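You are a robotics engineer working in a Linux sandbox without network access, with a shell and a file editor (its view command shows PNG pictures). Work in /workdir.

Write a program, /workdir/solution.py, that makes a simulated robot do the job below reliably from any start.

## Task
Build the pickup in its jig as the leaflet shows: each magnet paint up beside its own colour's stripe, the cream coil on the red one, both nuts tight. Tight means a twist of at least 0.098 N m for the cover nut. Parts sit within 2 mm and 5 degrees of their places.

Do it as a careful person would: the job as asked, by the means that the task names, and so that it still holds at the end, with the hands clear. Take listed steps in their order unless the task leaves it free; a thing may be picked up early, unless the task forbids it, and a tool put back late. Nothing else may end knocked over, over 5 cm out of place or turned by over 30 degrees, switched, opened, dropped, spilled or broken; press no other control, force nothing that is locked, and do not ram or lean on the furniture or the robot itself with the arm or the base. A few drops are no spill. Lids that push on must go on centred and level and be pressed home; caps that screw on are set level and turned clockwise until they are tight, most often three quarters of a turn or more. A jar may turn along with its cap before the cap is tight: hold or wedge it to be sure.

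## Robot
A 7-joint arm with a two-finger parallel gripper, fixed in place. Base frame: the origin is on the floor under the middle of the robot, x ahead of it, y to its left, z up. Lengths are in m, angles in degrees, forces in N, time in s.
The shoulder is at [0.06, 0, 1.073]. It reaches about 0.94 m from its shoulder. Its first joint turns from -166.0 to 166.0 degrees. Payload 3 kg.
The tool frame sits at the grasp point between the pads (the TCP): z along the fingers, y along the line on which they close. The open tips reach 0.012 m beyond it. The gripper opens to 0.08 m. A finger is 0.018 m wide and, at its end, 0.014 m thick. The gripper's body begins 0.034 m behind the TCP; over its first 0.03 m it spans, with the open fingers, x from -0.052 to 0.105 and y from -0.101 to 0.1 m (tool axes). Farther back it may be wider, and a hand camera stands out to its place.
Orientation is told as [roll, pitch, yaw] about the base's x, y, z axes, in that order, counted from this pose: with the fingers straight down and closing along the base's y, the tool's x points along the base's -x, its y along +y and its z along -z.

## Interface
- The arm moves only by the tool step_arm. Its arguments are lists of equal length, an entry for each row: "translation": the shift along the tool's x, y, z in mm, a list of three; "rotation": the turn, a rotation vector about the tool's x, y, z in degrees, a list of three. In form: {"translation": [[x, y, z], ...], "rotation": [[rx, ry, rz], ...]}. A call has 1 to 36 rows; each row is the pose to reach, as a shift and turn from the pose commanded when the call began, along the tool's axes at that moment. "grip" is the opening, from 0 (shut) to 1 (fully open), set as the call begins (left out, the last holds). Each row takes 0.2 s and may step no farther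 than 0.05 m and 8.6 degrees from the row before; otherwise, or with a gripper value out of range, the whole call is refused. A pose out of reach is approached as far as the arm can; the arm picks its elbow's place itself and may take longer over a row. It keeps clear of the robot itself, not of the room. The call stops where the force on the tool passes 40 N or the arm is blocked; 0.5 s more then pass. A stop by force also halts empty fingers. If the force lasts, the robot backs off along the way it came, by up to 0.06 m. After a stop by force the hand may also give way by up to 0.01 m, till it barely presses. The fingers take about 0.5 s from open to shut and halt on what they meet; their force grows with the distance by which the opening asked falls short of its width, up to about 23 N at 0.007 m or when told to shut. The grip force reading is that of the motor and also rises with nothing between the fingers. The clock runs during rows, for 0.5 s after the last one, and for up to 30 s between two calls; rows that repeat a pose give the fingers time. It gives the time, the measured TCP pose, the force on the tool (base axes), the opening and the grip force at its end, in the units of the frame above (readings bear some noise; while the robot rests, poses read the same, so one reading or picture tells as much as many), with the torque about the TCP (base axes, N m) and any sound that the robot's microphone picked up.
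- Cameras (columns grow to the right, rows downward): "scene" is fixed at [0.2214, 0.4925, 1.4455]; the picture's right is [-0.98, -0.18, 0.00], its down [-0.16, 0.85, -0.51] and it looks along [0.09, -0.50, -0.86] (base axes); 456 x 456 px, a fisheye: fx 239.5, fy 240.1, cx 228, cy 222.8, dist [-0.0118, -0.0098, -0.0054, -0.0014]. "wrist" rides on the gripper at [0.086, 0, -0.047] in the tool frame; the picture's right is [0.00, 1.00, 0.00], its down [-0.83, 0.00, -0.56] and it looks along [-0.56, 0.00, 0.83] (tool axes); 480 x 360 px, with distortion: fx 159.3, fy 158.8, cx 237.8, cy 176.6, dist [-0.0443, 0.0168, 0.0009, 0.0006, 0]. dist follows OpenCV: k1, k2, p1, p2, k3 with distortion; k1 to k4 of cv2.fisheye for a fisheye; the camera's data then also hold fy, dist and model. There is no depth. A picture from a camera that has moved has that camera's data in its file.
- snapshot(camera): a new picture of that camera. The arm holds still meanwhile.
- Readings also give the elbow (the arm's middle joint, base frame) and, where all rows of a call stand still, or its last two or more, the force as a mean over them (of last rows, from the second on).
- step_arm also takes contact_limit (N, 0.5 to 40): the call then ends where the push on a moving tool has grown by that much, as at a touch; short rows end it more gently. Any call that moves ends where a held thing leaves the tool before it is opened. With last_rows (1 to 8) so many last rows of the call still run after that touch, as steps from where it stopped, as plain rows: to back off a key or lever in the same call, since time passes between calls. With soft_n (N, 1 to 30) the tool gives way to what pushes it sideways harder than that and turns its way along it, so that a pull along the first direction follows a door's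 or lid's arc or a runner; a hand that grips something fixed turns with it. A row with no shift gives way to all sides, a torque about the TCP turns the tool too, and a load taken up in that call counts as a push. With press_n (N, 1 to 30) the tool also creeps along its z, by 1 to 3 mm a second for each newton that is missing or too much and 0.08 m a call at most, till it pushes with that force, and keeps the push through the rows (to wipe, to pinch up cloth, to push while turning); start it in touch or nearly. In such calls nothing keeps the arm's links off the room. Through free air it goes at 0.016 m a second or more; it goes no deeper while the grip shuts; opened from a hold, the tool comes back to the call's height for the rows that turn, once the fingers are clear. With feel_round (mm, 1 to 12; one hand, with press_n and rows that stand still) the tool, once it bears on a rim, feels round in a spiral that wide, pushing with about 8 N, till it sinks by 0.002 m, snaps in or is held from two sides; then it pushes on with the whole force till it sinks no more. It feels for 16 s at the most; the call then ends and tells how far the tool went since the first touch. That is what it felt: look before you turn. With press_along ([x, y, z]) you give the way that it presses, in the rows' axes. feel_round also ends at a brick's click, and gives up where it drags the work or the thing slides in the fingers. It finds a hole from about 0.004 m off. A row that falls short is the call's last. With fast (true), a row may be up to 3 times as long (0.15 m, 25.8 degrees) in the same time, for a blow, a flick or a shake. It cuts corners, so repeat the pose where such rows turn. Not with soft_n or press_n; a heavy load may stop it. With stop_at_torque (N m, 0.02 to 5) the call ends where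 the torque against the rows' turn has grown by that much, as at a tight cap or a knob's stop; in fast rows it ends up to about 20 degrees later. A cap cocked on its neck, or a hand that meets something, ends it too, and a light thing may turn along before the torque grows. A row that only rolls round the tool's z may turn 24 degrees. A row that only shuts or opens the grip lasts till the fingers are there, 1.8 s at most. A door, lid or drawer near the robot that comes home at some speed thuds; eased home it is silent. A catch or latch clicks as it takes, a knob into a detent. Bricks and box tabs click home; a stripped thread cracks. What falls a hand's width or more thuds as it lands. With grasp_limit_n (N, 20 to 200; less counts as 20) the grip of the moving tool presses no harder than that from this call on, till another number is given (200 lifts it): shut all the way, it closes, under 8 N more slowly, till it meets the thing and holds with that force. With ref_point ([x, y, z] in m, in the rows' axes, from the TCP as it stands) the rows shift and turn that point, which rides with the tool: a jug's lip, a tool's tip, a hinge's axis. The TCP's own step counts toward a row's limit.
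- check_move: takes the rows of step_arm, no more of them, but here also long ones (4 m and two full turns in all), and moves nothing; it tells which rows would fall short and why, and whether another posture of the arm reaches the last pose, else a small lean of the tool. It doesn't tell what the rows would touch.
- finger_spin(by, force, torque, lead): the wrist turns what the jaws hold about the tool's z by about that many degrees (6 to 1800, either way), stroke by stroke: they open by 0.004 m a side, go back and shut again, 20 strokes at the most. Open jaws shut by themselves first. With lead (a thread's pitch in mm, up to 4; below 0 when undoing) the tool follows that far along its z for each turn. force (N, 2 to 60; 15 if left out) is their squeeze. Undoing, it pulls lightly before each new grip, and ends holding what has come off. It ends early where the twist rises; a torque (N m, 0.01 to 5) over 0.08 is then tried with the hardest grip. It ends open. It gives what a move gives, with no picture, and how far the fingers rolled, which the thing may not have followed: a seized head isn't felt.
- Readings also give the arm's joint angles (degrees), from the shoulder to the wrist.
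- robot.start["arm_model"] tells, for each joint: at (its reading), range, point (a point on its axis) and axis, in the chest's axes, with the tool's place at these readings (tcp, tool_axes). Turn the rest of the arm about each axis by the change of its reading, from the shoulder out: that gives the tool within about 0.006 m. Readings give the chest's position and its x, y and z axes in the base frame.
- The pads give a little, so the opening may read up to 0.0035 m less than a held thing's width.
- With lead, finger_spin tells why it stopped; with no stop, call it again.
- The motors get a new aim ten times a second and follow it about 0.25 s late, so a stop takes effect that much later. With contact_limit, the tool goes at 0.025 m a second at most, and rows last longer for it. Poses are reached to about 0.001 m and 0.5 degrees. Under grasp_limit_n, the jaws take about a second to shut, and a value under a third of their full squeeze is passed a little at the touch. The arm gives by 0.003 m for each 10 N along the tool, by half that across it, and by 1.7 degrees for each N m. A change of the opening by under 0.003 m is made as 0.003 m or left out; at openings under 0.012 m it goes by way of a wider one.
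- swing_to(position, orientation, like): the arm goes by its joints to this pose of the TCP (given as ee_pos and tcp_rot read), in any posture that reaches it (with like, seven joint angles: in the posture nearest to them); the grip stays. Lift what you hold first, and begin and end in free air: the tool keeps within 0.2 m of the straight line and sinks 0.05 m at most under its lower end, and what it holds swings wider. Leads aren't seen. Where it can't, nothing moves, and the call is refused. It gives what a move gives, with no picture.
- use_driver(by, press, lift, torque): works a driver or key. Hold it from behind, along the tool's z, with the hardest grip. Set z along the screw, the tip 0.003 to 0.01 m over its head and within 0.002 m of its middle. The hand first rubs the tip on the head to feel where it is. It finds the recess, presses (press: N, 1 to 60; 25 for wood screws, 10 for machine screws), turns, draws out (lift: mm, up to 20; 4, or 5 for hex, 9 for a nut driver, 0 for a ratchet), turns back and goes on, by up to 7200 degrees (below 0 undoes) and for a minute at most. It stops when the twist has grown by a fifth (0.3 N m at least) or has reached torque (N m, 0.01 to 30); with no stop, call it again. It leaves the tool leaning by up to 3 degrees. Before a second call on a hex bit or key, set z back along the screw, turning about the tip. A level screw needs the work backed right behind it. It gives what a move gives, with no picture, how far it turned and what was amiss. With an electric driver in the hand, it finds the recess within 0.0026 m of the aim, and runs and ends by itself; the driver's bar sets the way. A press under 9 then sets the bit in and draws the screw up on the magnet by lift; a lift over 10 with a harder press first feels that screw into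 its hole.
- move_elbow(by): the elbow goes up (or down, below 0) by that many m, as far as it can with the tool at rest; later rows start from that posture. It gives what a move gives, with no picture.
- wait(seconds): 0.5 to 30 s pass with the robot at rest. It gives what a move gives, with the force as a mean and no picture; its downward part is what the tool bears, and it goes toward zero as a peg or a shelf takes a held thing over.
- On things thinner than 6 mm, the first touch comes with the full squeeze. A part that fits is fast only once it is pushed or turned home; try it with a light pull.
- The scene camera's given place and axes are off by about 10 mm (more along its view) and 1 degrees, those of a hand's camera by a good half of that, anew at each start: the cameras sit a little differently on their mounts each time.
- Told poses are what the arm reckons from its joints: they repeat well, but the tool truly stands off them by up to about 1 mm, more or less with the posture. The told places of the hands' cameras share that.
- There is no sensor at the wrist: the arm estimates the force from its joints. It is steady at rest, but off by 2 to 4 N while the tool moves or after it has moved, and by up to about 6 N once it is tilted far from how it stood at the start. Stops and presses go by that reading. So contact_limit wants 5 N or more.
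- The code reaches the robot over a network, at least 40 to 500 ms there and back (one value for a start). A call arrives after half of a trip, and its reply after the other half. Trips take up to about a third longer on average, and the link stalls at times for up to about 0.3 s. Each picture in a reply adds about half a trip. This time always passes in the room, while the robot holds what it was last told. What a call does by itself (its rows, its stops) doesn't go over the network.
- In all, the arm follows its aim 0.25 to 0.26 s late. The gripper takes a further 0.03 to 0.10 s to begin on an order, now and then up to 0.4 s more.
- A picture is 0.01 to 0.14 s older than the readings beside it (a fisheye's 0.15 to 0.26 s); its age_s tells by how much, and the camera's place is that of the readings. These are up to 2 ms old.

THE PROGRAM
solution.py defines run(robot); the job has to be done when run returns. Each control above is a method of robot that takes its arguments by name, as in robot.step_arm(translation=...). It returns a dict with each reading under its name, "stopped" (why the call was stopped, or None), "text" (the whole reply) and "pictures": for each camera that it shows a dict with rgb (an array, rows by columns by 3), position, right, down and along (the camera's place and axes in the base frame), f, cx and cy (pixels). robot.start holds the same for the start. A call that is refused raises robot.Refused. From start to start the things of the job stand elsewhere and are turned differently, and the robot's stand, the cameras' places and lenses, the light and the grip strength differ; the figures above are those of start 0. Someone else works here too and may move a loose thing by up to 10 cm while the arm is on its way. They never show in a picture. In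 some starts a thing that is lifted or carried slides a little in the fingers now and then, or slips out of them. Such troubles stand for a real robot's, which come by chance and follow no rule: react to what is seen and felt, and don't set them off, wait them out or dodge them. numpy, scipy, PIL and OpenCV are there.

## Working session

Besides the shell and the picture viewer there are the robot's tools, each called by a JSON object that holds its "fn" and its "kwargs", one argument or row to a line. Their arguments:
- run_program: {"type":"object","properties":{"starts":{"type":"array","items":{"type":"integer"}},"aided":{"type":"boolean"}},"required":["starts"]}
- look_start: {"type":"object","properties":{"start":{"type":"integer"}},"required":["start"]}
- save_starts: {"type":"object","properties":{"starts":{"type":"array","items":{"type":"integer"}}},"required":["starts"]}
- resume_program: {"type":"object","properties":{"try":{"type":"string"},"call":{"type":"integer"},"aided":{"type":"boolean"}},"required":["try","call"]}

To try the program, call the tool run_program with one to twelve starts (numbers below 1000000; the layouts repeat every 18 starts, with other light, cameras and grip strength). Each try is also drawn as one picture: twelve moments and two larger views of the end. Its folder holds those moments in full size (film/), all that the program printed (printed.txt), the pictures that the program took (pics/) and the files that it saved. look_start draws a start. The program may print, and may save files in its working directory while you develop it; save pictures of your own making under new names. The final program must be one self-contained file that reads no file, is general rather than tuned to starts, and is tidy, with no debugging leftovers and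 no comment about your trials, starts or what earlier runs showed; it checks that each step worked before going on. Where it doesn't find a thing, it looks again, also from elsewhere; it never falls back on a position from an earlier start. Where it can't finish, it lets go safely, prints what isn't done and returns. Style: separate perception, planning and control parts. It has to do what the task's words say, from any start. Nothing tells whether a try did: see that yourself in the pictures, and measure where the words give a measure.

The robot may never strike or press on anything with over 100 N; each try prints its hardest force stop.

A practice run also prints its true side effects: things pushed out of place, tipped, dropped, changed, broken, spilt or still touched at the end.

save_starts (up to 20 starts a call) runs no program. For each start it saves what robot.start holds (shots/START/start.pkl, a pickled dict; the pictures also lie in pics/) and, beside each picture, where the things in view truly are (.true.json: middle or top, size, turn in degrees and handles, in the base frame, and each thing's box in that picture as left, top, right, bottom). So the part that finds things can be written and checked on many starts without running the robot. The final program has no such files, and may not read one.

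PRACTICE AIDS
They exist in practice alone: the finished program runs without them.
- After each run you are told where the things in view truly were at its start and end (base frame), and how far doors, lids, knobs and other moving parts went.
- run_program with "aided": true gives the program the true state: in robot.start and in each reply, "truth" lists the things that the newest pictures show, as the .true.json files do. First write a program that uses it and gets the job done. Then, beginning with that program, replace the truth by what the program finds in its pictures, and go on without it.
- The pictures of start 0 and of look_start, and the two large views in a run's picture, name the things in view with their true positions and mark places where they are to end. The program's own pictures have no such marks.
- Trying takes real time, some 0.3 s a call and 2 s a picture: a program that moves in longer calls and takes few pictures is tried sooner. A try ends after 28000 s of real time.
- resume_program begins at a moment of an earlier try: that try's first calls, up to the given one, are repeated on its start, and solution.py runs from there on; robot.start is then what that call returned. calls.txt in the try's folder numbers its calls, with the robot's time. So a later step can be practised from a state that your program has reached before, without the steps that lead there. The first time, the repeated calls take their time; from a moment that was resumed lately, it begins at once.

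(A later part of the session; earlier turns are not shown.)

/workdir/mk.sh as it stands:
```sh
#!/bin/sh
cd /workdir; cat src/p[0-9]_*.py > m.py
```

```bash
cd /workdir; cat src/p6_lost.py src/p8_arm.py
```

```text
# ======================================================================================
# Perception: a part that has fallen, and may lie any way up and on anything
# ======================================================================================

BARE, WOODEN, WORK, UNKNOWN = range(4)
OVERTURNED = Pose(np.zeros(3), turn("x", 180))


@dataclass
class Fallen:
    kind: Kind
    middle: Pose    # its z axis points out of a magnet's paint, and out of what is thought to be a nut's top

    @staticmethod
    def like(thing):
        """The same for a part that is known."""
        middle = thing.pose.lifted(thing.kind.half[2])
        if thing.kind is LYING_POLE:
            middle = Pose(middle.p, middle.R @ turn("y", 90))
        return Fallen(thing.kind.part, middle)

    @property
    def skin(self):
        return self.middle.at(self.kind.skin()[0])

    @property
    def lie(self):
        """One of "upright", "sideways" and "askew"."""
        slopes = np.degrees(np.arccos(np.minimum(np.abs(self.middle.R[2]), 1)))
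        leeway = 25 if self.kind.small else 10
        if slopes[2] < leeway:
            return "upright"
        return "sideways" if (slopes[2] > 90 - leeway if self.kind.round else slopes[1] < leeway) else "askew"

    @property
    def on_bench(self):
        height = self.kind.half[2 if self.lie == "upright" else 1]
        return self.lie != "askew" and self.middle.p[2] < BENCH_Z + height + 3 * MM

    @property
    def upside_down(self):
        return self.kind in (NUT, *MAGNETS) and self.middle.R[2, 2] < 0

    @property
    def yaw(self):
        """The heading of its length."""
        return bearing(self.middle.R[:, 2 if self.kind.round else 0])

    def is_at(self, seat):
        """Whether it may have dropped into a seat; of a pole in its hole too little shows to tell how it stands."""
        off = flat_distance(self.middle.p, seat.p)
        if self.kind.small:
            return off < 6 * MM
        level = self.lie == "upright" and not self.upside_down
        return level and off < 2.5 * MM and abs(wrap(self.yaw - seat.yaw, 180)) < 4

    def thing(self):
        """The level part that stands for it."""
        kind = LYING_POLE if self.kind is POLE and self.lie != "upright" else self.kind
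        foot = BENCH_Z if self.on_bench else self.skin[:, 2].min()
        return Thing(kind, Pose.level(self.middle.p, self.yaw).at_height(foot), 3.0)


@dataclass
class Record:
    """Views of the jig from a time when the work was in order, and the loose parts that stood on it then."""
    views: list
    strays: list


class Witness:
    """One view's evidence on a sheet: 1 where it shows something that shouldn't be there, -1 where it doesn't."""

    def __init__(self, view, earlier, sheet, heights, labels):
        self.view, self.sheet, self.eye = view, sheet, view.camera.p
        self.foot = sheet.index(self.eye)
        self.depth, label = self.cast(heights, labels)
        colours, seen = sheet.lay(view)
        tint = tint_of(cv2.GaussianBlur(colours, (0, 0), 0.7))
        seen &= np.linalg.norm(sheet.points - self.eye, axis=-1) < 0.36
        self.evidence = np.zeros(seen.shape, np.float32)
        for plain, leeway in ((BARE, 0.1), (WOODEN, 0.2)):
            cells = seen & sheet.shrunk(label == plain, 2 * MM)
            if cells.any():
                stray = np.linalg.norm((tint[cells] - np.median(tint[cells], 0))[:, 1:], axis=1)
                self.evidence[cells] = 2 * ramp(stray, leeway, 2 * leeway) - 1
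        if earlier:
            cells = seen & ~sheet.shrunk(label != WORK, 2 * MM) & sheet.shrunk(label != UNKNOWN, 2 * MM)
            before = tint_of(cv2.GaussianBlur(sheet.lay(earlier)[0], (0, 0), 0.7))
            jostled = np.clip(tint, cv2.erode(before, sheet.disc(2 * MM)), cv2.dilate(before, sheet.disc(2 * MM)))
            self.evidence[cells] = sum(ramp(np.linalg.norm((tint - was)[cells] * (1, 2, 2), axis=1), 0.1, 0.3)
                                       for was in (before, jostled)) - 1
        self.evidence = cv2.GaussianBlur(self.evidence, (0, 0), 1.0)

    def nearness(self, z):
        return (self.eye[2] - z) / (self.eye[2] - BENCH_Z)

    def cast(self, heights, labels):
        """The height and label at which each line of sight first meets something known."""
        depth, label = np.full(heights.shape, BENCH_Z), labels.copy()
        for z in BENCH_Z + np.r_[1.5:50:1.5, 55:140:10] * MM:
            scale = self.nearness(z)
            zoom, flags = np.c_[scale * np.eye(2), (1 - scale) * self.foot], cv2.INTER_NEAREST | cv2.WARP_INVERSE_MAP
            there, what = (cv2.warpAffine(layer, zoom, heights.shape[::-1], flags=flags) for layer in (heights, labels))
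            depth[there >= z], label[there >= z] = z, what[there >= z]
        return depth, label

    def says(self, points):
        """The evidence for each point; none where it would be hidden."""
        cells = self.sheet.cells(self.foot + (self.sheet.index(points) - self.foot) / self.nearness(points[..., 2:]))
        return self.evidence[cells] * (points[..., 2] > self.depth[cells] - 1.5 * MM)


class Search:
    """Fits a part's body to all that the views show beyond what is known to be there."""

    def __init__(self, survey, sheet, views, work_views, record):
        self.sheet = sheet
        ground = survey.ground[survey.sheet.cells(survey.sheet.index(sheet.points))].astype(np.float32)
        walls = cv2.dilate(ground * (ground > BENCH_Z + 30 * MM), sheet.disc(12 * MM))
        self.heights = np.maximum(ground, walls)
        labels = np.where(np.abs(self.heights - BENCH_Z) < MM, BARE, UNKNOWN).astype(np.uint8)
        fixtures = {JIG: WORK, HOLDER: WOODEN, REST: WOODEN}
        for thing in survey.things + record.strays:
            label = WORK if thing in survey.built else fixtures.get(thing.kind, UNKNOWN)
            for cells, top in thing.plan(sheet):
                cells &= self.heights < top
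                self.heights[cells], labels[cells] = top, label
        self.floor = np.maximum(self.heights, BENCH_Z) + (walls > 0)    # nothing comes to rest on the walls
        pairs = [(view, None) for view in views] + list(zip(work_views, record.views))
        self.witnesses = [witness for witness in (Witness(*pair, sheet, self.heights, labels) for pair in pairs)
                          if witness.evidence.any()]

    def shown(self, skin, middles, axes):
        """For each placement, the areas (mm2) of its outlines that the views bear out, and that they speak of."""
        points, normals = (np.einsum("hij,nj->hni", axes, vectors).astype(np.float32) for vectors in skin)
        points += middles[:, None]
        borne, spoken = 0.0, 1.0
        for witness in self.witnesses:
            towards = witness.eye - middles
            towards /= np.linalg.norm(towards, axis=1, keepdims=True)
            areas = np.maximum(np.einsum("hni,hi->hn", normals, towards), 0)
            evidence = witness.says(points) * areas
            borne, spoken = borne + evidence.sum(1), spoken + np.abs(evidence).sum(1)
        return borne, spoken

    def rate(self, kind, middles, axes):
        """High where the body fills what is shown and stands free of the rest."""
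        return 1.4 * self.shown(kind.skin(), middles, axes)[0] - 0.4 * self.shown(kind.skin(3.0), middles, axes)[0]

    def resting(self, kind, middles, axes):
        """The middles at the heights at which the bodies bear on what is under them."""
        points = np.einsum("hij,nj->hni", axes, kind.skin(-1.5)[0])
        under = self.floor[self.sheet.cells(self.sheet.index(points + middles[:, None]))]
        return np.c_[middles[:, :2], (under - points[..., 2]).max(1) + 1.5 * MM]

    def seeds(self, kind):
        """Rough placements (middles, axes), the likeliest first."""
        points = np.dstack([self.sheet.points[..., :2], self.floor])
        votes = np.max([sum(witness.says(points + rise * MM * UP) for witness in self.witnesses)
                        for rise in (5, 14)], 0)
        votes = cv2.GaussianBlur(votes.astype(np.float32), (0, 0), 0.6 * kind.half[1] / self.sheet.cell)
        spots = [points[spot] for _, spot in self.sheet.peaks(votes, 40, 0.8 * kind.half[1])]
        ways = [turn("xz", (roll, yaw)) for roll in (0, 90) for yaw in range(0, 180, 30 if kind.round else 12)]
        middles, axes = map(np.array, zip(*product(spots, ways)))
        middles = self.resting(kind, middles, axes)
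        order = np.argsort(-self.shown(kind.skin(), middles, axes)[0])
        return middles[order], axes[order]

    def refine(self, kind, start, level):
        """Climbs from a placement to the best one near it, tipping it or not; gives its rating and the placement."""
        chance, best, middle, axes, sunk = np.random.default_rng(0), -np.inf, start.p, start.R, 0.0
        reach = kind.half[1:].max() / 2
        swing = reach / kind.half[[1, 0, 0]].clip(kind.half[2])
        for spread in np.geomspace(1, 0.1, 12):
            steps = spread * chance.normal(size=(50, 6)) * (chance.random((50, 6)) < 0.6)
            if level:
                tried = Rotation.from_rotvec(steps[:, 5:] * swing[2] * UP).as_matrix() @ axes
                sinks = np.zeros(len(steps))
            else:
                tried = axes @ Rotation.from_rotvec(steps[:, 3:] * swing).as_matrix()
                sinks = sunk + steps[:, 2] * reach / 2
            middles = self.resting(kind, middle + steps[:, :3] * reach, tried) - sinks[:, None] * UP
            ratings = self.rate(kind, middles, tried) - 15 * np.abs(sinks) / MM
            if ratings[k := ratings.argmax()] > best:
                best, middle, axes, sunk = ratings[k], middles[k], tried[k], sinks[k]
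        return best, Pose(middle, axes)

    def find(self, kind, seats=(), top=UP):
        """The part as it lies, or None; it may have dropped into one of the seats, and its top may face as given."""
        starts = []
        for start in map(Pose, *self.seeds(kind)):
            if len(starts) < 4 and all(flat_distance(start.p, other.p) > 2 * kind.half[1]
                                       or abs(start.R[:, 2] @ other.R[:, 2]) < 0.6 for other in starts):
                starts.append(start)
        level = [self.refine(kind, start, True) for start in starts]
        tipped = [self.refine(kind, start, False) for _, start in level]
        seated = [(self.rate(kind, place.p[None], place.R[None])[0], place)
                  for place in (seat.lifted(kind.half[2]) for seat in seats)]
        options = [(favour * rating, rating, pose) for favour, found in ((1.15, seated), (1.1, level), (1, tipped))
                   for rating, pose in found]
        _, rating, middle = max(options, key=lambda option: option[0])
        (borne,), (spoken,) = self.shown(kind.skin(), middle.p[None], middle.R[None])
        least = 3 if any(map(Fallen(kind, middle).is_at, seats)) else 8
        if borne < max(0.25 * spoken, least * kind.half[0] * kind.half[1] / MM ** 2) or kind.small and rating < borne:
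            return None
        if kind is NUT:
            middle = self.nut_by_edges(middle)
        return Fallen(kind, max(middle, middle @ OVERTURNED,
                                key=lambda way: self.paint_on(kind, way) if kind in MAGNETS else way.R[:, 2] @ top))

    def nut_by_edges(self, middle):
        """A nut's pose from its rims and hole, as its bulk is much the same whichever way up it is."""
        views = sorted((witness.view for witness in self.witnesses if witness.view.sees(middle.p)),
                       key=lambda view: np.linalg.norm(view.camera.p - middle.p))[:5]
        ways = np.array([middle.R, np.eye(3)] + [turn("xz", (90, yaw)) for yaw in range(0, 180, 30)])
        starts = map(Pose, self.resting(NUT, np.tile(middle.p, (len(ways), 1)), ways), ways)
        pose, met = max((fit_pose(views, tumbled_nut_outline, start, (3, 3, 3, 20, 20, 0)) for start in starts),
                        key=lambda fit: fit[1])
        return pose if met > 0.45 else middle

    def paint_on(self, magnet, middle):
        """How much of a magnet's +z face shows paint; a middling share if no view shows that face."""
        face = middle.at([(x, 0, magnet.half[2]) for x in np.linspace(-0.03, 0.03, 7)])
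        views = [witness.view for witness in self.witnesses if witness.view.sees(face).all()
                 and middle.local(witness.eye)[2] > 0.2 * np.linalg.norm(witness.eye - middle.p)]
        tints = [tint_of(view.sample(view.project(face[None]))) - view.bench_tint for view in views]
        return materials_of(np.vstack(tints))["red" if magnet is RED_MAGNET else "blue"].mean() if views else 0.4
# ======================================================================================
# Control: the arm
# ======================================================================================

class Setback(Exception):
    """A step didn't go as planned; the message tells what was seen or felt."""


class Missing(Setback):
    """A part isn't where it was last seen."""


class Astray(Setback):
    """A part isn't in the fingers or in its seat, but somewhere near the pose `place`."""

    def __init__(self, message, kind, place):
        super().__init__(message)
        self.kind, self.place = kind, place


class Arm:
    """Moves the tool through poses given in the frame that the hand camera's readings define."""

    def __init__(self, robot):
        self.robot = robot
        self.reply = robot.start
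        self.mount = Mount()
        self.load = None    # the part in the fingers, in the tool's frame
        self.load_gap = 0.0
        self.snags = []     # poses that the tool didn't get to, or at which it didn't get its part
        self.offset = np.zeros(3)    # from the tool's reading to its place as the hand camera's data have it
        self.pose = self.reading()   # where the tool is told to be

    def reading(self):
        return Pose(self.reply["ee_pos"] + self.offset, turn("xyz", self.reply["tcp_rot"]) @ FINGERS_DOWN)

    @property
    def gap(self):
        """The fingers' opening in mm."""
        return self.reply["finger_gap"] / MM

    def snapshot(self, camera="wrist"):
        picture = self.robot.snapshot(camera=camera)["pictures"][camera]
        return View(picture, self.mount, self.gap * MM) if camera == "wrist" else View(picture)

    def look(self):
        """A picture from rest in free air; it also tells how far the tool stands off its aim."""
        view = self.snapshot()
        self.offset = view.tool.p - self.reply["ee_pos"]
        self.pose = self.pose.towards(view.tool, 0.5 if self.is_at(self.pose, 1.2, 0.8) else 0.8)
        return view

    def remount(self, mount):
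        self.mount = mount
        self.look()
        self.pose = self.reading()

    def look_from(self, pose):
        self.move(reachable(pose, 12 * MM))
        return self.look()

    def follow(self, poses, **options):
        """Runs rows through the poses; False if the arm stopped on the way or fell short."""
        poses = [self.pose, *map(reachable, poses)]
        poses = [pose for start, end in zip(poses, poses[1:]) for pose in line(start, end, 0.045)]
        for first in range(0, len(poses), 36):
            aims = poses[first:first + 36]
            rows = [self.pose.inverse() @ aim for aim in aims]
            self.reply = self.robot.step_arm(
                translation=[(row.p / MM).tolist() for row in rows],
                rotation=[Rotation.from_matrix(row.R).as_rotvec(degrees=True).tolist() for row in rows], **options)
            short = "out of reach" in self.reply["text"] and not self.is_at(aims[-1], 8, 3)
            arrived = not self.reply["stopped"] and not short
            self.pose = aims[-1] if arrived and self.is_at(aims[-1], 4, 1.5) else self.reading()
            self.check_load()
            if not arrived:
                return False
        return True

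    def is_at(self, aim, millimetres, degrees):
        return np.linalg.norm(self.reading().p - aim.p) < millimetres * MM and self.reading().angle_to(aim) < degrees

    def check_load(self):
        if self.load and (self.gap < self.load_gap - 4 or "left the tool" in (self.reply["stopped"] or "")):
            load, self.load = self.load, None
            raise Astray(f"the {load.kind.name} has slipped from the fingers", load.kind, self.pose @ load.pose)

    def go(self, poses, **options):
        if not self.follow(poses + poses[-1:], **options):
            self.snags.append(poses[-1])
            raise Setback(self.reply["stopped"] or "the arm fell short of its aim")

    def move(self, target, step=0.03, **options):
        self.go(line(self.pose, target, step), **options)

    def set_gap(self, gap):
        self.load = None
        self.follow([self.pose] * 3, grip=min(1.0, gap * MM / FULL_GAP))

    def grip(self, tool, opening, widths, name):
        """Goes down round a part and shuts the fingers on it; gives the tool's pose as it then is."""
        self.follow([tool.at_height(self.pose.p[2])] * 3, grip=opening * MM / FULL_GAP)
        if self.lower(tool).tool.p[2] > tool.p[2] + 2 * MM:
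            self.snags += [tool, tool @ Pose.level([0, 0, 0], 180)]
            raise Setback(f"the fingers met something over the {name}")
        self.set_gap(0)
        if not widths[0] < self.gap < widths[1]:
            self.snags.append(tool)
            raise Setback(f"the fingers shut to {self.gap:.0f} mm on the {name}")
        self.load_gap = self.gap
        return self.snapshot().tool

    def lower(self, target, limit=8):
        """Goes slowly down to the target or to a touch, and gives the view from where it ends."""
        above = target.at_height(self.pose.p[2])
        if not self.follow(line(self.pose, above) + line(above, target, 3 * MM) + [target], contact_limit=limit):
            self.pose = target.at_height(self.pose.p[2])
        return self.snapshot()

    def feel_in(self):
        """Feels round with what the fingers hold till it sinks into or onto its place; gives the view from there."""
        self.follow([self.pose] * 3, press_n=6, feel_round=3)
        self.pose = self.reading()
        return self.snapshot()

    def spin_down(self, turns):
        """Runs the nut between the fingers down its stud, by at least so many turns or till it keeps resisting."""
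        wrist, rolled, resisted = self.reply["joint angles"][6], 0, 0
        while rolled < 360 * turns and resisted < 2:
            self.reply = self.robot.finger_spin(by=720, force=15, torque=1.5 * NUT_TORQUE, lead=NUT_PITCH)
            self.pose = self.reading()
            if "nothing" in self.reply["text"]:
                raise Astray("the nut has left the fingers", NUT, Pose(self.pose.p))
            rolled += self.reply["fingers rolled"]
            resisted = resisted + 1 if self.reply["fingers rolled"] < 700 else 0
        self.roll(wrist - self.reply["joint angles"][6])

    def roll(self, angle, **options):
        """Turns the tool about its own axis, clockwise as seen from behind."""
        angles = np.linspace(0, angle, int(abs(angle) / 8) + 2)[1:]
        return self.follow([self.pose @ Pose.level([0, 0, 0], by) for by in angles], **options)

    def wring(self, start, opening, **options):
        """One tightening stroke with the hardest grip; gives how far the hand has turned."""
        self.move(start)
        self.set_gap(0)
        if abs(self.gap - HANDLING[NUT].width) > 1.5:
            raise Astray("there is no nut on the stud", NUT, Pose(start.p))
        self.roll(90, **options)
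        turned = start.angle_to(self.pose)
        self.set_gap(opening)
        return turned

    def screw(self, seated, opening):
        """Screws a nut on till the pads slide round it; True if it then bears more than the torque asked, twice."""
        start, self.load = self.pose.at_height(seated.p[2]), None
        for turns in (NUT_TURNS, 1, 1, 1):
            self.spin_down(turns)
            for _ in range(2):
                self.wring(start, opening)
            if all(self.wring(start, opening, stop_at_torque=1.12 * NUT_TORQUE) < 40 for _ in range(2)):
                return True
            self.move(start)
        return False

    def swing(self, pose, joints):
        """Goes by the joints to a pose, in the posture nearest to `joints`; False where there is no such way."""
        angles = Rotation.from_matrix(pose.R @ FINGERS_DOWN).as_euler("xyz", degrees=True)
        try:
            self.reply = self.robot.swing_to(position=pose.p.tolist(), orientation=angles.tolist(),
                                             like=[float(angle) for angle in joints])
        except self.robot.Refused:
            return False
        self.pose = self.reading()
        return not self.reply["stopped"]

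    def pose_at(self, joints):
        model = self.robot.start["arm_model"]
        pose = Pose(np.array(model["tcp"], float), np.array(model["tool_axes"], float).T)
        for at, point, axis, angle in reversed(list(zip(model["at"], model["point"], model["axis"], joints))):
            spin = Rotation.from_rotvec(np.array(axis) / np.linalg.norm(axis) * (angle - at), degrees=True).as_matrix()
            pose = Pose(np.array(point) - spin @ point, spin) @ pose
        return pose.lifted(SHOULDER[2])

    def reach_out(self, target):
        """Takes the working posture, elbow up, at a pose high over the bench; if need be by way of standing tall."""
        way = bearing(target.p - SHOULDER)
        posture = np.array([way, 0, 0, 125, 0, 60, 0])
        if self.swing(target, posture):
            return
        folded = np.array(self.reply["joint angles"], float)
        postures = [folded, np.r_[folded[:3], 50, folded[4:]], np.array([way, -10, 0, 50, 0, 90, 0]), posture]
        for (before, after), share in product(zip(postures, postures[1:]), (1 / 3, 2 / 3, 1)):
            joints = before + (after - before) * share
            self.swing(self.pose_at(joints), joints)
        if not self.swing(target, posture):
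            raise Setback("the arm finds no way over the bench")
```

```bash
cd /workdir; sh mk.sh; cp m.py solution.py; python -c "import ast;ast.parse(open('solution.py').read())"; head -60 solution.py
```

```text
"""Builds the five-string pickup in its jig, following the leaflet.

The file has four parts: geometry of the work, perception, planning and control.
Lengths are in metres and angles in degrees, in the robot's base frame unless stated.
"""
from contextlib import suppress
from copy import copy
from dataclasses import dataclass, field, replace
from functools import cache, cached_property, lru_cache
from itertools import product

import cv2
import numpy as np
from scipy import ndimage
from scipy.optimize import least_squares
from scipy.spatial import KDTree
from scipy.spatial.transform import Rotation

MM = 0.001
UP = np.array([0.0, 0.0, 1.0])
BENCH_Z = 0.74
SHOULDER = np.array([0.06, 0.0, 1.073])

# The hand: nominal camera mount (columns: right, down, along) and fingers, in the tool frame.
CAMERA_AT = np.array([0.086, 0.0, -0.047])
CAMERA_AXES = Rotation.from_euler("y", -34.15, degrees=True).as_matrix() @ np.array(
    [[0.0, -1.0, 0.0], [1.0, 0.0, 0.0], [0.0, 0.0, 1.0]])
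FINGERS_DOWN = np.diag([-1.0, 1.0, -1.0])
TIP = 12.3 * MM
TOUCH = 0.7 * MM    # shut fingertips meet a thing this much before TIP says
FULL_GAP = 0.08


def turn(axis, degrees):
    return Rotation.from_euler(axis, degrees, degrees=True).as_matrix()


def wrap(angle, period=360.0):
    return (angle + period / 2) % period - period / 2


def heading(yaw):
    return np.array([np.cos(np.radians(yaw)), np.sin(np.radians(yaw)), 0.0])


def bearing(vector):
    return float(np.degrees(np.arctan2(vector[1], vector[0])))


def flat_distance(a, b):
    return float(np.hypot(a[0] - b[0], a[1] - b[1]))


@dataclass(frozen=True)
class Pose:
    """A rigid placement: origin p and axes R."""
    p: np.ndarray
    R: np.ndarray = field(default_factory=lambda: np.eye(3))

    @staticmethod
```

{"fn": "run_program", "kwargs": {
  "starts": [1085,1086,1087,1088]
}}

```text
start 1085: the program ran to its end; ended at 1839 s after 926 calls; force stops 1, the hardest at 40 N; side effects: none; picture: runs/049_start1085/film.png
truly, at the start (base frame, m): baseplate middle [0.504, 0.247, 0.758], turned -96.0 degrees; red magnet middle [0.734, 0.499, 0.757], turned -91.0 degrees; cream coil middle [0.515, 0.011, 0.747], turned 144.0 degrees; blue magnet middle [0.788, 0.498, 0.757], turned -91.0 degrees; black coil middle [0.491, 0.119, 0.747], turned -177.0 degrees; pole piece middle [0.633, 0.236, 0.762], turned 139.0 degrees; pole piece middle [0.747, 0.315, 0.75], turned -144.0 degrees; pole piece middle [0.434, 0.207, 0.75], turned 161.0 degrees; pole piece middle [0.674, 0.502, 0.75], turned 57.0 degrees; pole piece middle [0.537, 0.155, 0.75], turned 134.0 degrees; pole piece middle [0.562, 0.37, 0.75], turned 102.0 degrees; pickup cover middle [0.668, 0.08, 0.748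], turned -56.0 degrees; cover nut middle [0.763, 0.072, 0.745], turned -67.0 degrees; cover nut middle [0.762, 0.025, 0.745], turned -23.0 degrees; cage nut middle [0.597, -0.191, 0.905], turned -90.0 degrees; rectifier valve middle [0.597, -0.229, 0.843], turned -90.0 degrees
truly, at the end (base frame, m): pickup cover middle [0.633, 0.284, 0.769], turned -91.0 degrees; cover nut middle [0.633, 0.346, 0.783], turned -130.0 degrees; cover nut middle [0.633, 0.224, 0.783], turned 43.0 degrees; pickup leaflet middle [0.929, 0.192, 0.873], turned -101.0 degrees; magnet rest middle [0.761, 0.501, 0.747], turned -90.0 degrees; pole holder middle [0.548, 0.49, 0.748], turned -90.0 degrees; burnt valve middle [0.613, -0.067, 0.786], turned -90.0 degrees; valve holder middle [0.613, -0.067, 0.75], turned -86.0 degrees
Setback: the nut stops short of its seat
The pickup is built.

start 1086: the program ran to its end; ended at 1531 s after 808 calls; force stops 0; side effects: none; picture: runs/049_start1086/film.png
truly, at the start (base frame, m): baseplate middle [0.356, 0.314, 0.758], turned -5.0 degrees; red magnet middle [0.379, 0.57, 0.757], turned -45.0 degrees; cream coil middle [0.629, 0.083, 0.747], turned 78.0 degrees; blue magnet middle [0.417, 0.608, 0.757], turned -45.0 degrees; black coil middle [0.49, 0.202, 0.747], turned -70.0 degrees; pole piece middle [0.506, 0.292, 0.75], turned -4.0 degrees; pole piece middle [0.514, 0.358, 0.762], turned -43.0 degrees; pole piece middle [0.244, 0.403, 0.75], turned 52.0 degrees; pole piece middle [0.315, 0.561, 0.75], turned -2.0 degrees; pole piece middle [0.511, 0.405, 0.762], turned 64.0 degrees; pole piece middle [0.563, 0.528, 0.75], turned 15.0 degrees; pole piece middle [0.542, 0.14, 0.75], turned -133.0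 degrees; pickup cover middle [0.645, 0.262, 0.748], turned -58.0 degrees; cover nut middle [0.682, 0.454, 0.745], turned -58.0 degrees; cover nut middle [0.675, 0.346, 0.745], turned -160.0 degrees; pole holder middle [0.289, 0.486, 0.748], turned -45.0 degrees
truly, at the end (base frame, m): baseplate middle [0.494, 0.402, 0.77], turned -45.0 degrees; pickup cover middle [0.494, 0.402, 0.769], turned 135.0 degrees; cover nut middle [0.451, 0.445, 0.783], turned 2.0 degrees; cover nut middle [0.537, 0.359, 0.783], turned -128.0 degrees; pickup leaflet middle [0.75, 0.584, 0.873], turned -49.0 degrees; magnet rest middle [0.398, 0.589, 0.747], turned -45.0 degrees; pole holder middle [0.289, 0.486, 0.748], turned -45.0 degrees; burnt valve middle [0.728, 0.138, 0.786], turned -45.0 degrees; valve holder middle [0.728, 0.138, 0.75], turned -41.0 degrees
The pickup is built.

start 1087: the program ran to its end; ended at 2038 s after 966 calls; force stops 0; side effects: none; picture: runs/049_start1087/film.png
truly, at the start (base frame, m): baseplate middle [0.231, 0.439, 0.758], turned 56.0 degrees; red magnet middle [0.207, 0.725, 0.757], turned -68.0 degrees; cream coil middle [0.503, 0.233, 0.747], turned 100.0 degrees; blue magnet middle [0.257, 0.746, 0.757], turned -68.0 degrees; black coil middle [0.333, 0.378, 0.747], turned -21.0 degrees; pole piece middle [0.073, 0.72, 0.75], turned -104.0 degrees; pole piece middle [0.185, 0.825, 0.75], turned 97.0 degrees; pole piece middle [0.239, 0.352, 0.75], turned -28.0 degrees; pole piece middle [0.332, 0.544, 0.762], turned -40.0 degrees; pole piece middle [0.298, 0.638, 0.745], turned 45.0 degrees; pole piece middle [0.259, 0.617, 0.75], turned 70.0 degrees; pole piece middle [0.018, 0.64, 0.75], turned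 105.0 degrees; pole piece middle [0.375, 0.53, 0.762], turned 8.0 degrees; pole piece middle [0.387, 0.431, 0.75], turned 113.0 degrees; pickup cover middle [0.524, 0.421, 0.748], turned -64.0 degrees; cover nut middle [0.494, 0.572, 0.745], turned -60.0 degrees
truly, at the end (base frame, m): pickup cover middle [0.352, 0.543, 0.769], turned -45.0 degrees; cover nut middle [0.309, 0.586, 0.783], turned -170.0 degrees; cover nut middle [0.395, 0.499, 0.783], turned -75.0 degrees; pickup leaflet middle [0.489, 0.827, 0.873], turned -34.0 degrees; magnet rest middle [0.232, 0.735, 0.747], turned -68.0 degrees; pole holder middle [0.147, 0.628, 0.748], turned -45.0 degrees; burnt valve middle [0.587, 0.28, 0.786], turned -45.0 degrees; valve holder middle [0.587, 0.28, 0.75], turned -41.0 degrees
Setback: the nut isn't where it was seen
The pickup is built.

start 1088: the program ran to its end; ended at 1663 s after 875 calls; force stops 0; side effects: none; picture: runs/049_start1088/film.png
truly, at the start (base frame, m): baseplate middle [0.437, 0.238, 0.758], turned 173.0 degrees; red magnet middle [0.461, 0.519, 0.757], turned -26.0 degrees; cream coil middle [0.584, 0.106, 0.747], turned -14.0 degrees; blue magnet middle [0.485, 0.568, 0.757], turned -26.0 degrees; black coil middle [0.666, 0.121, 0.747], turned 129.0 degrees; pole piece middle [0.589, 0.422, 0.75], turned 7.0 degrees; pole piece middle [0.528, 0.165, 0.75], turned -19.0 degrees; pole piece middle [0.407, 0.467, 0.75], turned 87.0 degrees; pole piece middle [0.376, 0.31, 0.75], turned -17.0 degrees; pole piece middle [0.56, 0.245, 0.75], turned 39.0 degrees; pickup cover middle [0.728, 0.189, 0.748], turned -40.0 degrees; cover nut middle [0.691, 0.326, 0.745], turned -17.0 degrees; cover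 nut middle [0.636, 0.384, 0.745], turned 146.0 degrees; pole holder middle [0.359, 0.416, 0.748], turned -45.0 degrees; magnet rest middle [0.473, 0.543, 0.747], turned -26.0 degrees
truly, at the end (base frame, m): baseplate middle [0.565, 0.331, 0.77], turned -45.0 degrees; pickup cover middle [0.565, 0.331, 0.769], turned -45.0 degrees; cover nut middle [0.608, 0.288, 0.783], turned 30.0 degrees; cover nut middle [0.522, 0.374, 0.783], turned 56.0 degrees; pickup leaflet middle [0.7, 0.623, 0.873], turned -46.0 degrees; magnet rest middle [0.473, 0.543, 0.747], turned -26.0 degrees; pole holder middle [0.359, 0.416, 0.748], turned -45.0 degrees; burnt valve middle [0.799, 0.068, 0.786], turned -45.0 degrees; valve holder middle [0.799, 0.068, 0.75], turned -41.0 degrees
Setback: the cover stops short of its seat
Setback: the fingers shut to 0 mm on the nut
The pickup is built.
```

View /workdir/runs/049_start1088/film.png

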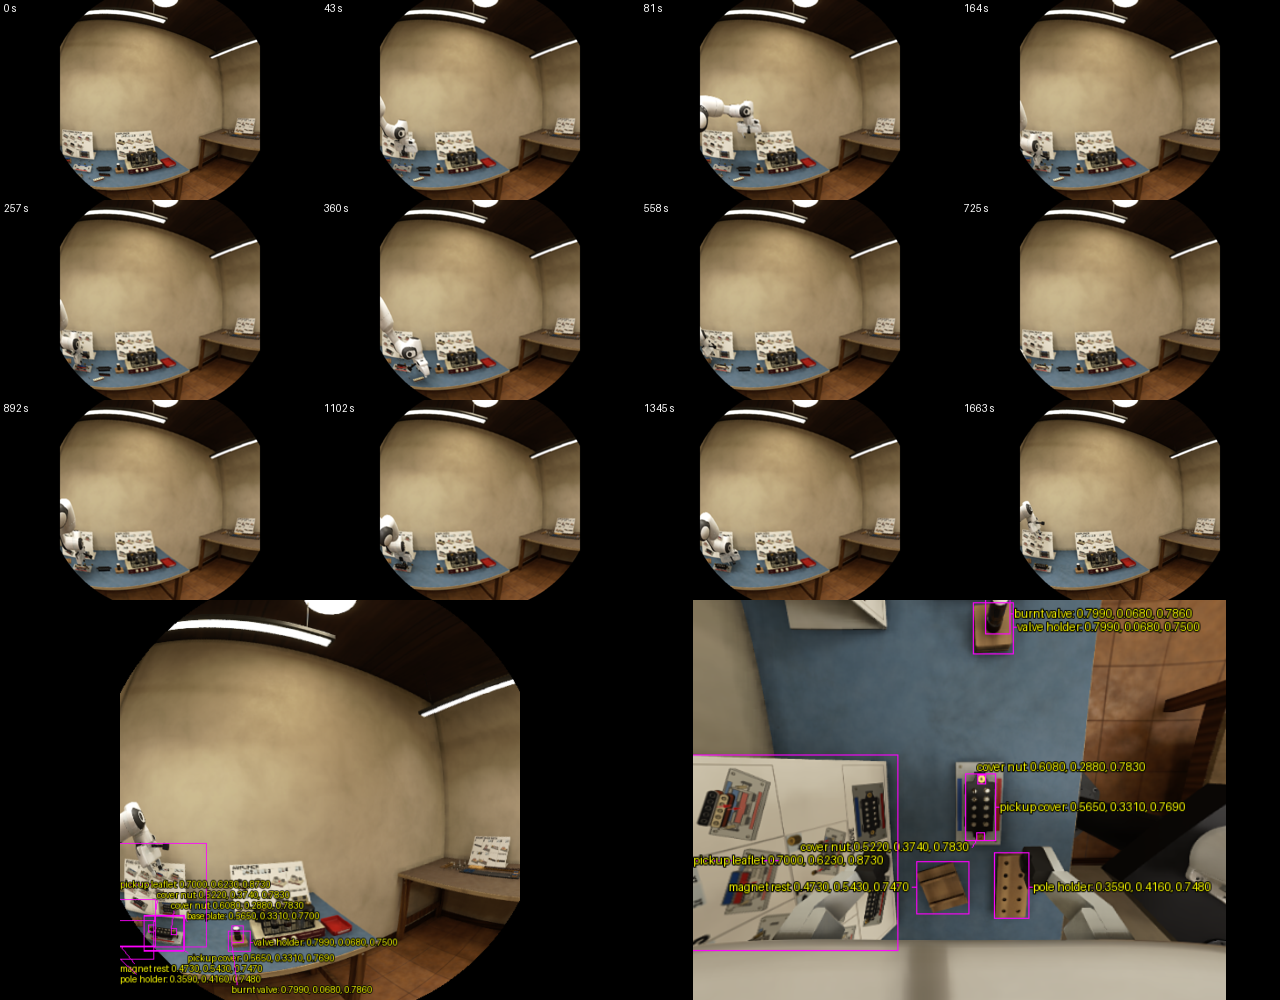

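```bash
cd /workdir; cp m.py m_v7_unaided4.py; cp -r src src_v7; ls runs/049_start1088; grep -n -i -E "stop|force" runs/049_start1085/calls.txt | head; head -5 runs/049_start1085/calls.txt; cat dbg.py; cat drop.py
```

```text
calls.txt
film
film.png
pics
printed.txt
solution.py
1 0.1 s snapshot
2 2.0 s snapshot
3 5.4 s swing_to
4 6.7 s step_arm
5 6.9 s snapshot

# ---------------- development only
import pickle, time, traceback, functools
LOG=[]; EVENTS=[]; STACK=[]
NAME={BASEPLATE:'baseplate',RED_MAGNET:'red magnet',BLUE_MAGNET:'blue magnet',CREAM_COIL:'cream coil',BLACK_COIL:'black coil',COVER:'pickup cover',REST:'magnet rest',HOLDER:'pole holder',NUT:'cover nut',POLE:'pole piece',LYING_POLE:'pole piece'}
class Tap:
    def __init__(s,robot): s.r=robot; s.start=robot.start; s.Refused=robot.Refused; s.last=robot.start; s.n=0
    def __getattr__(s,name):
        f=getattr(s.r,name)
        def g(**kw):
            r=f(**kw)
            if name!='check_move': s.n+=1
            if name=='snapshot':
                p=dict(r['pictures'][kw['camera']]); j=JOB[0]
                ok,png=cv2.imencode('.png',p['rgb']); p['rgb']=(PICS.tell(),len(png)); PICS.write(png.tobytes())
                p.update(tag='/'.join(STACK),truth=r.get('truth'),gap=s.last['finger_gap'],call=s.n,time=s.last['time_s'],aim=(j.arm.pose.p,j.arm.pose.R),load=j.arm.load and (j.arm.load.kind.name,j.arm.load.pose.p,j.arm.load.pose.R),step=len(j.built),joints=s.last['joint angles']); LOG.append(p)
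                if j.arm.load and p['truth']: inhand(j,View(r['pictures']['wrist'],j.arm.mount),p['truth'])
            elif 'ee_pos' in r:
                if 'left the tool' in (r['stopped'] or ''): NOTES.append('SLIP %s step %d'%(JOB[0].arm.load and JOB[0].arm.load.kind.name,len(JOB[0].built))); say('SLIP at',(JOB[0].jig.local(r['ee_pos'])*1000).round(),'from',(JOB[0].jig.local(s.last['ee_pos'])*1000).round(),'dt %.1f'%(r['time_s']-s.last['time_s']),'rows',len(kw['translation']))
                s.last=r
                extra=[l[:200] for l in r['text'].split('\n') if not l.startswith(('time_s','ee_pos','tcp_rot','ft_force','wrist_t','finger_gap','grip_f','joint a','elbow','chest','truth','stopped in row','joints allow','mean','ft_')) and l.strip()]
                extra=[l for l in extra if not l.startswith('stops so far')]
                if r['stopped'] or extra: say('  !',name,(r['stopped'] or '')[:70],'F',r['ft_force'],'gap',r['finger_gap'],extra)
            return r
        return g
JOB=[None]
import builtins
TRACE=open('trace.txt','w'); PICS=open('pics.bin','wb')
def say(*a): builtins.print(f'[{TAP[0].n}|{len(LOG)-1}]'+' '*len(STACK),*a,file=TRACE,flush=True)
NOTES=[]
def print(*a): say(*a); NOTES.append(' '.join(map(str,a)))
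TAP=[None]
def middle(pose,kind): return pose.at([0,0,kind.size[2]*MM/2])
def nearest(kind,p,truth):
    c=[t for t in truth or [] if t['name']==NAME[kind]]
    return min(c,key=lambda t:np.linalg.norm(np.array(t['centre'])-p)) if c else None
def inhand(j,view,truth):
    w=view.tool@j.arm.load.pose; t=nearest(j.arm.load.kind,middle(w,j.arm.load.kind),truth)
    if t: say('  held',j.arm.load.kind.name,(view.tool.R.T@(t['centre']-middle(w,j.arm.load.kind))*1000).round(1),'tilt',t['tilt'],'vs',round(w.tilt),'' if j.arm.load.kind.small else 'yaw %.0f'%wrap(t['yaw']-w.yaw))
def traced(cls,name):
    f=getattr(cls,name)
    @functools.wraps(f)
    def g(*a,**k):
        d=[x.kind.name+(str((JOB[0].jig.local(x.pose.p)*1000).round())+'b%.2f'%x.belief if isinstance(x,Thing) else str(x.at)) for x in a if isinstance(x,(Thing,Seat))]
        if name not in('lower','inspect','take','let_go','look','look_over_work','touch','wring','look_round','search','feels_seated','pick'): say(name,*d)
        STACK.append(name)
        try: r=f(*a,**k)
        finally: STACK.pop()
        if name in('lower',): say(name,'off',((r.tool.p-a[1].p)*1000).round(2))
        if name in('touch','wring'): say(name,round(r*(1000 if name=='touch' else 1),1))
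        if name=='take': say('  gap',round(a[0].arm.gap,1),'N',a[0].arm.reply['grip_force'],'grasp',(a[2].p*1000).round(1),'tilt',round(a[2].tilt))
        if name=='look_over_bench':
            j=a[0]; say([(t.kind.name[:5],*map(int,(j.jig.local(t.pose.p)*1000).round()),round(t.belief,2)) for t in j.survey.loose])
            EVENTS.append(('survey',len(LOG),j.survey.ground.astype(np.float32),j.survey.front,[(t.kind.name,t.pose.p,t.pose.R,t.belief) for t in j.survey.things]))
        if name=='measure_jig': j=a[0]; M=j.arm.mount; M=np.r_[M.error.p,Rotation.from_matrix(M.error.R).as_rotvec(),M.lift,M.told_at-CAMERA_AT]; say('jig',j.jig.p,j.jig.yaw,M); EVENTS.append(('jig',M,j.jig.p,j.jig.yaw))
        return r
    setattr(cls,name,g)
for n in 'measure_jig look_over_bench inspect visit take pick set_down move_aside make_room slide fetch insert recover let_go look_over_work look_round touch search retrieve drag topple tip lift_off turn_over straighten_arm feels_seated tick_off'.split(): traced(Job,n)
for n in 'feel_in lower screw wring'.split(): traced(Arm,n)
_recognise=recognise
def recognise(thing,views):
    pose,shown=_recognise(thing,views)
    t=nearest(thing.kind,middle(pose,thing.kind),LOG[-1]['truth'])
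    say('  seen',thing.kind.name,len(views),'shown %.2f'%shown,'moved',((pose.p-thing.pose.p)[:2]*1000).round(1),'%.1f'%wrap(pose.yaw-thing.pose.yaw),*(('| true',((t['centre']-middle(pose,thing.kind))*1000).round(1),'' if thing.kind.round else round(wrap(t['yaw']-pose.yaw),1),'tilt',t['tilt']) if t else ()))
    EVENTS.append(('seen',len(LOG),len(views),thing.kind.name,thing.pose.p,thing.pose.R,pose.p,pose.R,shown,'/'.join(STACK),t))
    return pose,shown
_ra=rounder_ahead
def rounder_ahead(c,v):
    f=_ra(c,v); t=nearest(c.kind,c.pose.p,LOG[-1]['truth']); say('  way round %.2f'%f,t and round(wrap(t['yaw']-c.pose.yaw))); return f
_seated=seated_pose
def seated_pose(thing,views):
    r=_seated(thing,views)
    if 'tick_off' not in STACK or not r: say('  seated',thing.kind.name,r and ((JOB[0].jig.local(r.p)*1000).round(1),round(wrap(r.yaw-JOB[0].jig.yaw),1)))
    return r
_find=Search.find
def find(s,kind,seats=(),top=UP):
    f=_find(s,kind,seats,top); j=JOB[0]
    EVENTS.append(('find',len(LOG),len(s.witnesses),kind.name,s.sheet.frame.p,[(t.kind.name,t.pose.p,t.pose.R,t.belief,t in j.built) for t in j.survey.things],[(p.p,p.R) for p in seats],RECORD[0],f and (f.middle.p,f.middle.R,f.upside_down)))
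    tr=[t for p in LOG[-10:] for t in p['truth'] or []]
    if f:
        t=nearest(kind,f.middle.p,tr)
        say('  FOUND',kind.name,(j.jig.local(f.middle.p)*1000).round(),f.lie,'z',f.middle.R[:,2].round(2),'bench',f.on_bench,'down',f.upside_down,*(('| true',((t['centre']-f.middle.p)*1000).round(1),'tilt',t['tilt'],'yaw',round(wrap(t['yaw']-f.yaw,180))) if t else ()))
    else: say('  NOT FOUND',kind.name,sorted({(*map(int,(j.jig.local(t['centre'])*1000).round()),t['tilt']) for t in tr if t['name']==NAME[kind]}))
    return f
Search.find=find
RECORD=[None]
_Record=Record
def Record(views,strays): RECORD[0]=len(LOG); return _Record(views,strays)
import os,re
START=int((re.findall(r'start(\d+)',os.getcwd()) or [0])[-1])
RNG=np.random.default_rng(START); DROPPED={}
DROP={}
_insert=Job.insert
def insert(j,seat):
    p=DROP.get(seat.kind,0) if 100<=START<1000 else 0
    if DROPPED.get(seat,0)<np.ceil(p) and RNG.random()<p-DROPPED.get(seat,0):
        DROPPED[seat]=DROPPED.get(seat,0)+1; arm=j.arm; load=arm.load
        tool=j.planner.tool_at(j.place_of(seat),seat.kind,load.pose.inverse())
        u=RNG.random()
        at=tool.p+RNG.normal(size=3)*(0.012,0.012,0) if u<0.35 else j.jig.at(RNG.uniform(-1,1,3)*(0.1,0.065,0)) if u<0.85 else (arm.pose.p+tool.p)/2
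        t=Pose(np.r_[at[:2],BENCH_Z+0.03],turn('z',RNG.normal()*15)@tool.R@turn('yx',RNG.normal(size=2)*(10,6)))
        t=j.planner.above(t,Hand(arm.gap+10,arm.gap,load=load),0).lifted(RNG.uniform(0.006,0.025))
        j.travel(t); NOTES.append('DROP '+seat.kind.name); say('DROP',seat.kind.name,(j.jig.local((t@load.pose).p)*1000).round())
        arm.set_gap(arm.gap+10)
        raise Astray('dropped',load.kind,arm.pose@load.pose)
    return _insert(j,seat)
Job.insert=insert
_follow=Arm.follow
def follow(a,poses,**o):
    start=a.pose; r=_follow(a,poses,**o)
    if not r and not a.reply['stopped']: say('  short',((a.pose.p-poses[-1].p)*1000).round(),round(a.pose.angle_to(poses[-1])),'turn',round(wrist_turn(start)),round(wrist_turn(poses[-1])),'rows',len(poses),a.reply['joint angles'],list(o))
    return r
Arm.follow=follow
def run(robot):
    np.set_printoptions(suppress=True, precision=4, linewidth=200)
    TAP[0]=Tap(robot); JOB[0]=Job(TAP[0])
    try: JOB[0].run()
    except Exception: traceback.print_exc(file=TRACE); NOTES.append('CRASH')
    finally:
        PICS.close(); pickle.dump((LOG,EVENTS),open('log.pkl','wb'))
        from collections import Counter
        builtins.print([f'{v}x {k[:70]}' for k,v in Counter(NOTES).items()])
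        builtins.print('END todo',len(JOB[0].todo),'calls',TAP[0].n,'pics',len(LOG),'t',TAP[0].last['time_s'],'MB',__import__('resource').getrusage(0).ru_maxrss//1000,'cpu',round(time.process_time()))
DROP.update({POLE:0.5,NUT:1,RED_MAGNET:1,BLUE_MAGNET:1,BLACK_COIL:1,CREAM_COIL:1,BASEPLATE:1,COVER:1})
_stock=Job.take_stock
def stock(j):
    if j.survey and not j.lacking() and 'dropped' in NOTES[-1]: return
    _stock(j)
Job.take_stock=stock
```

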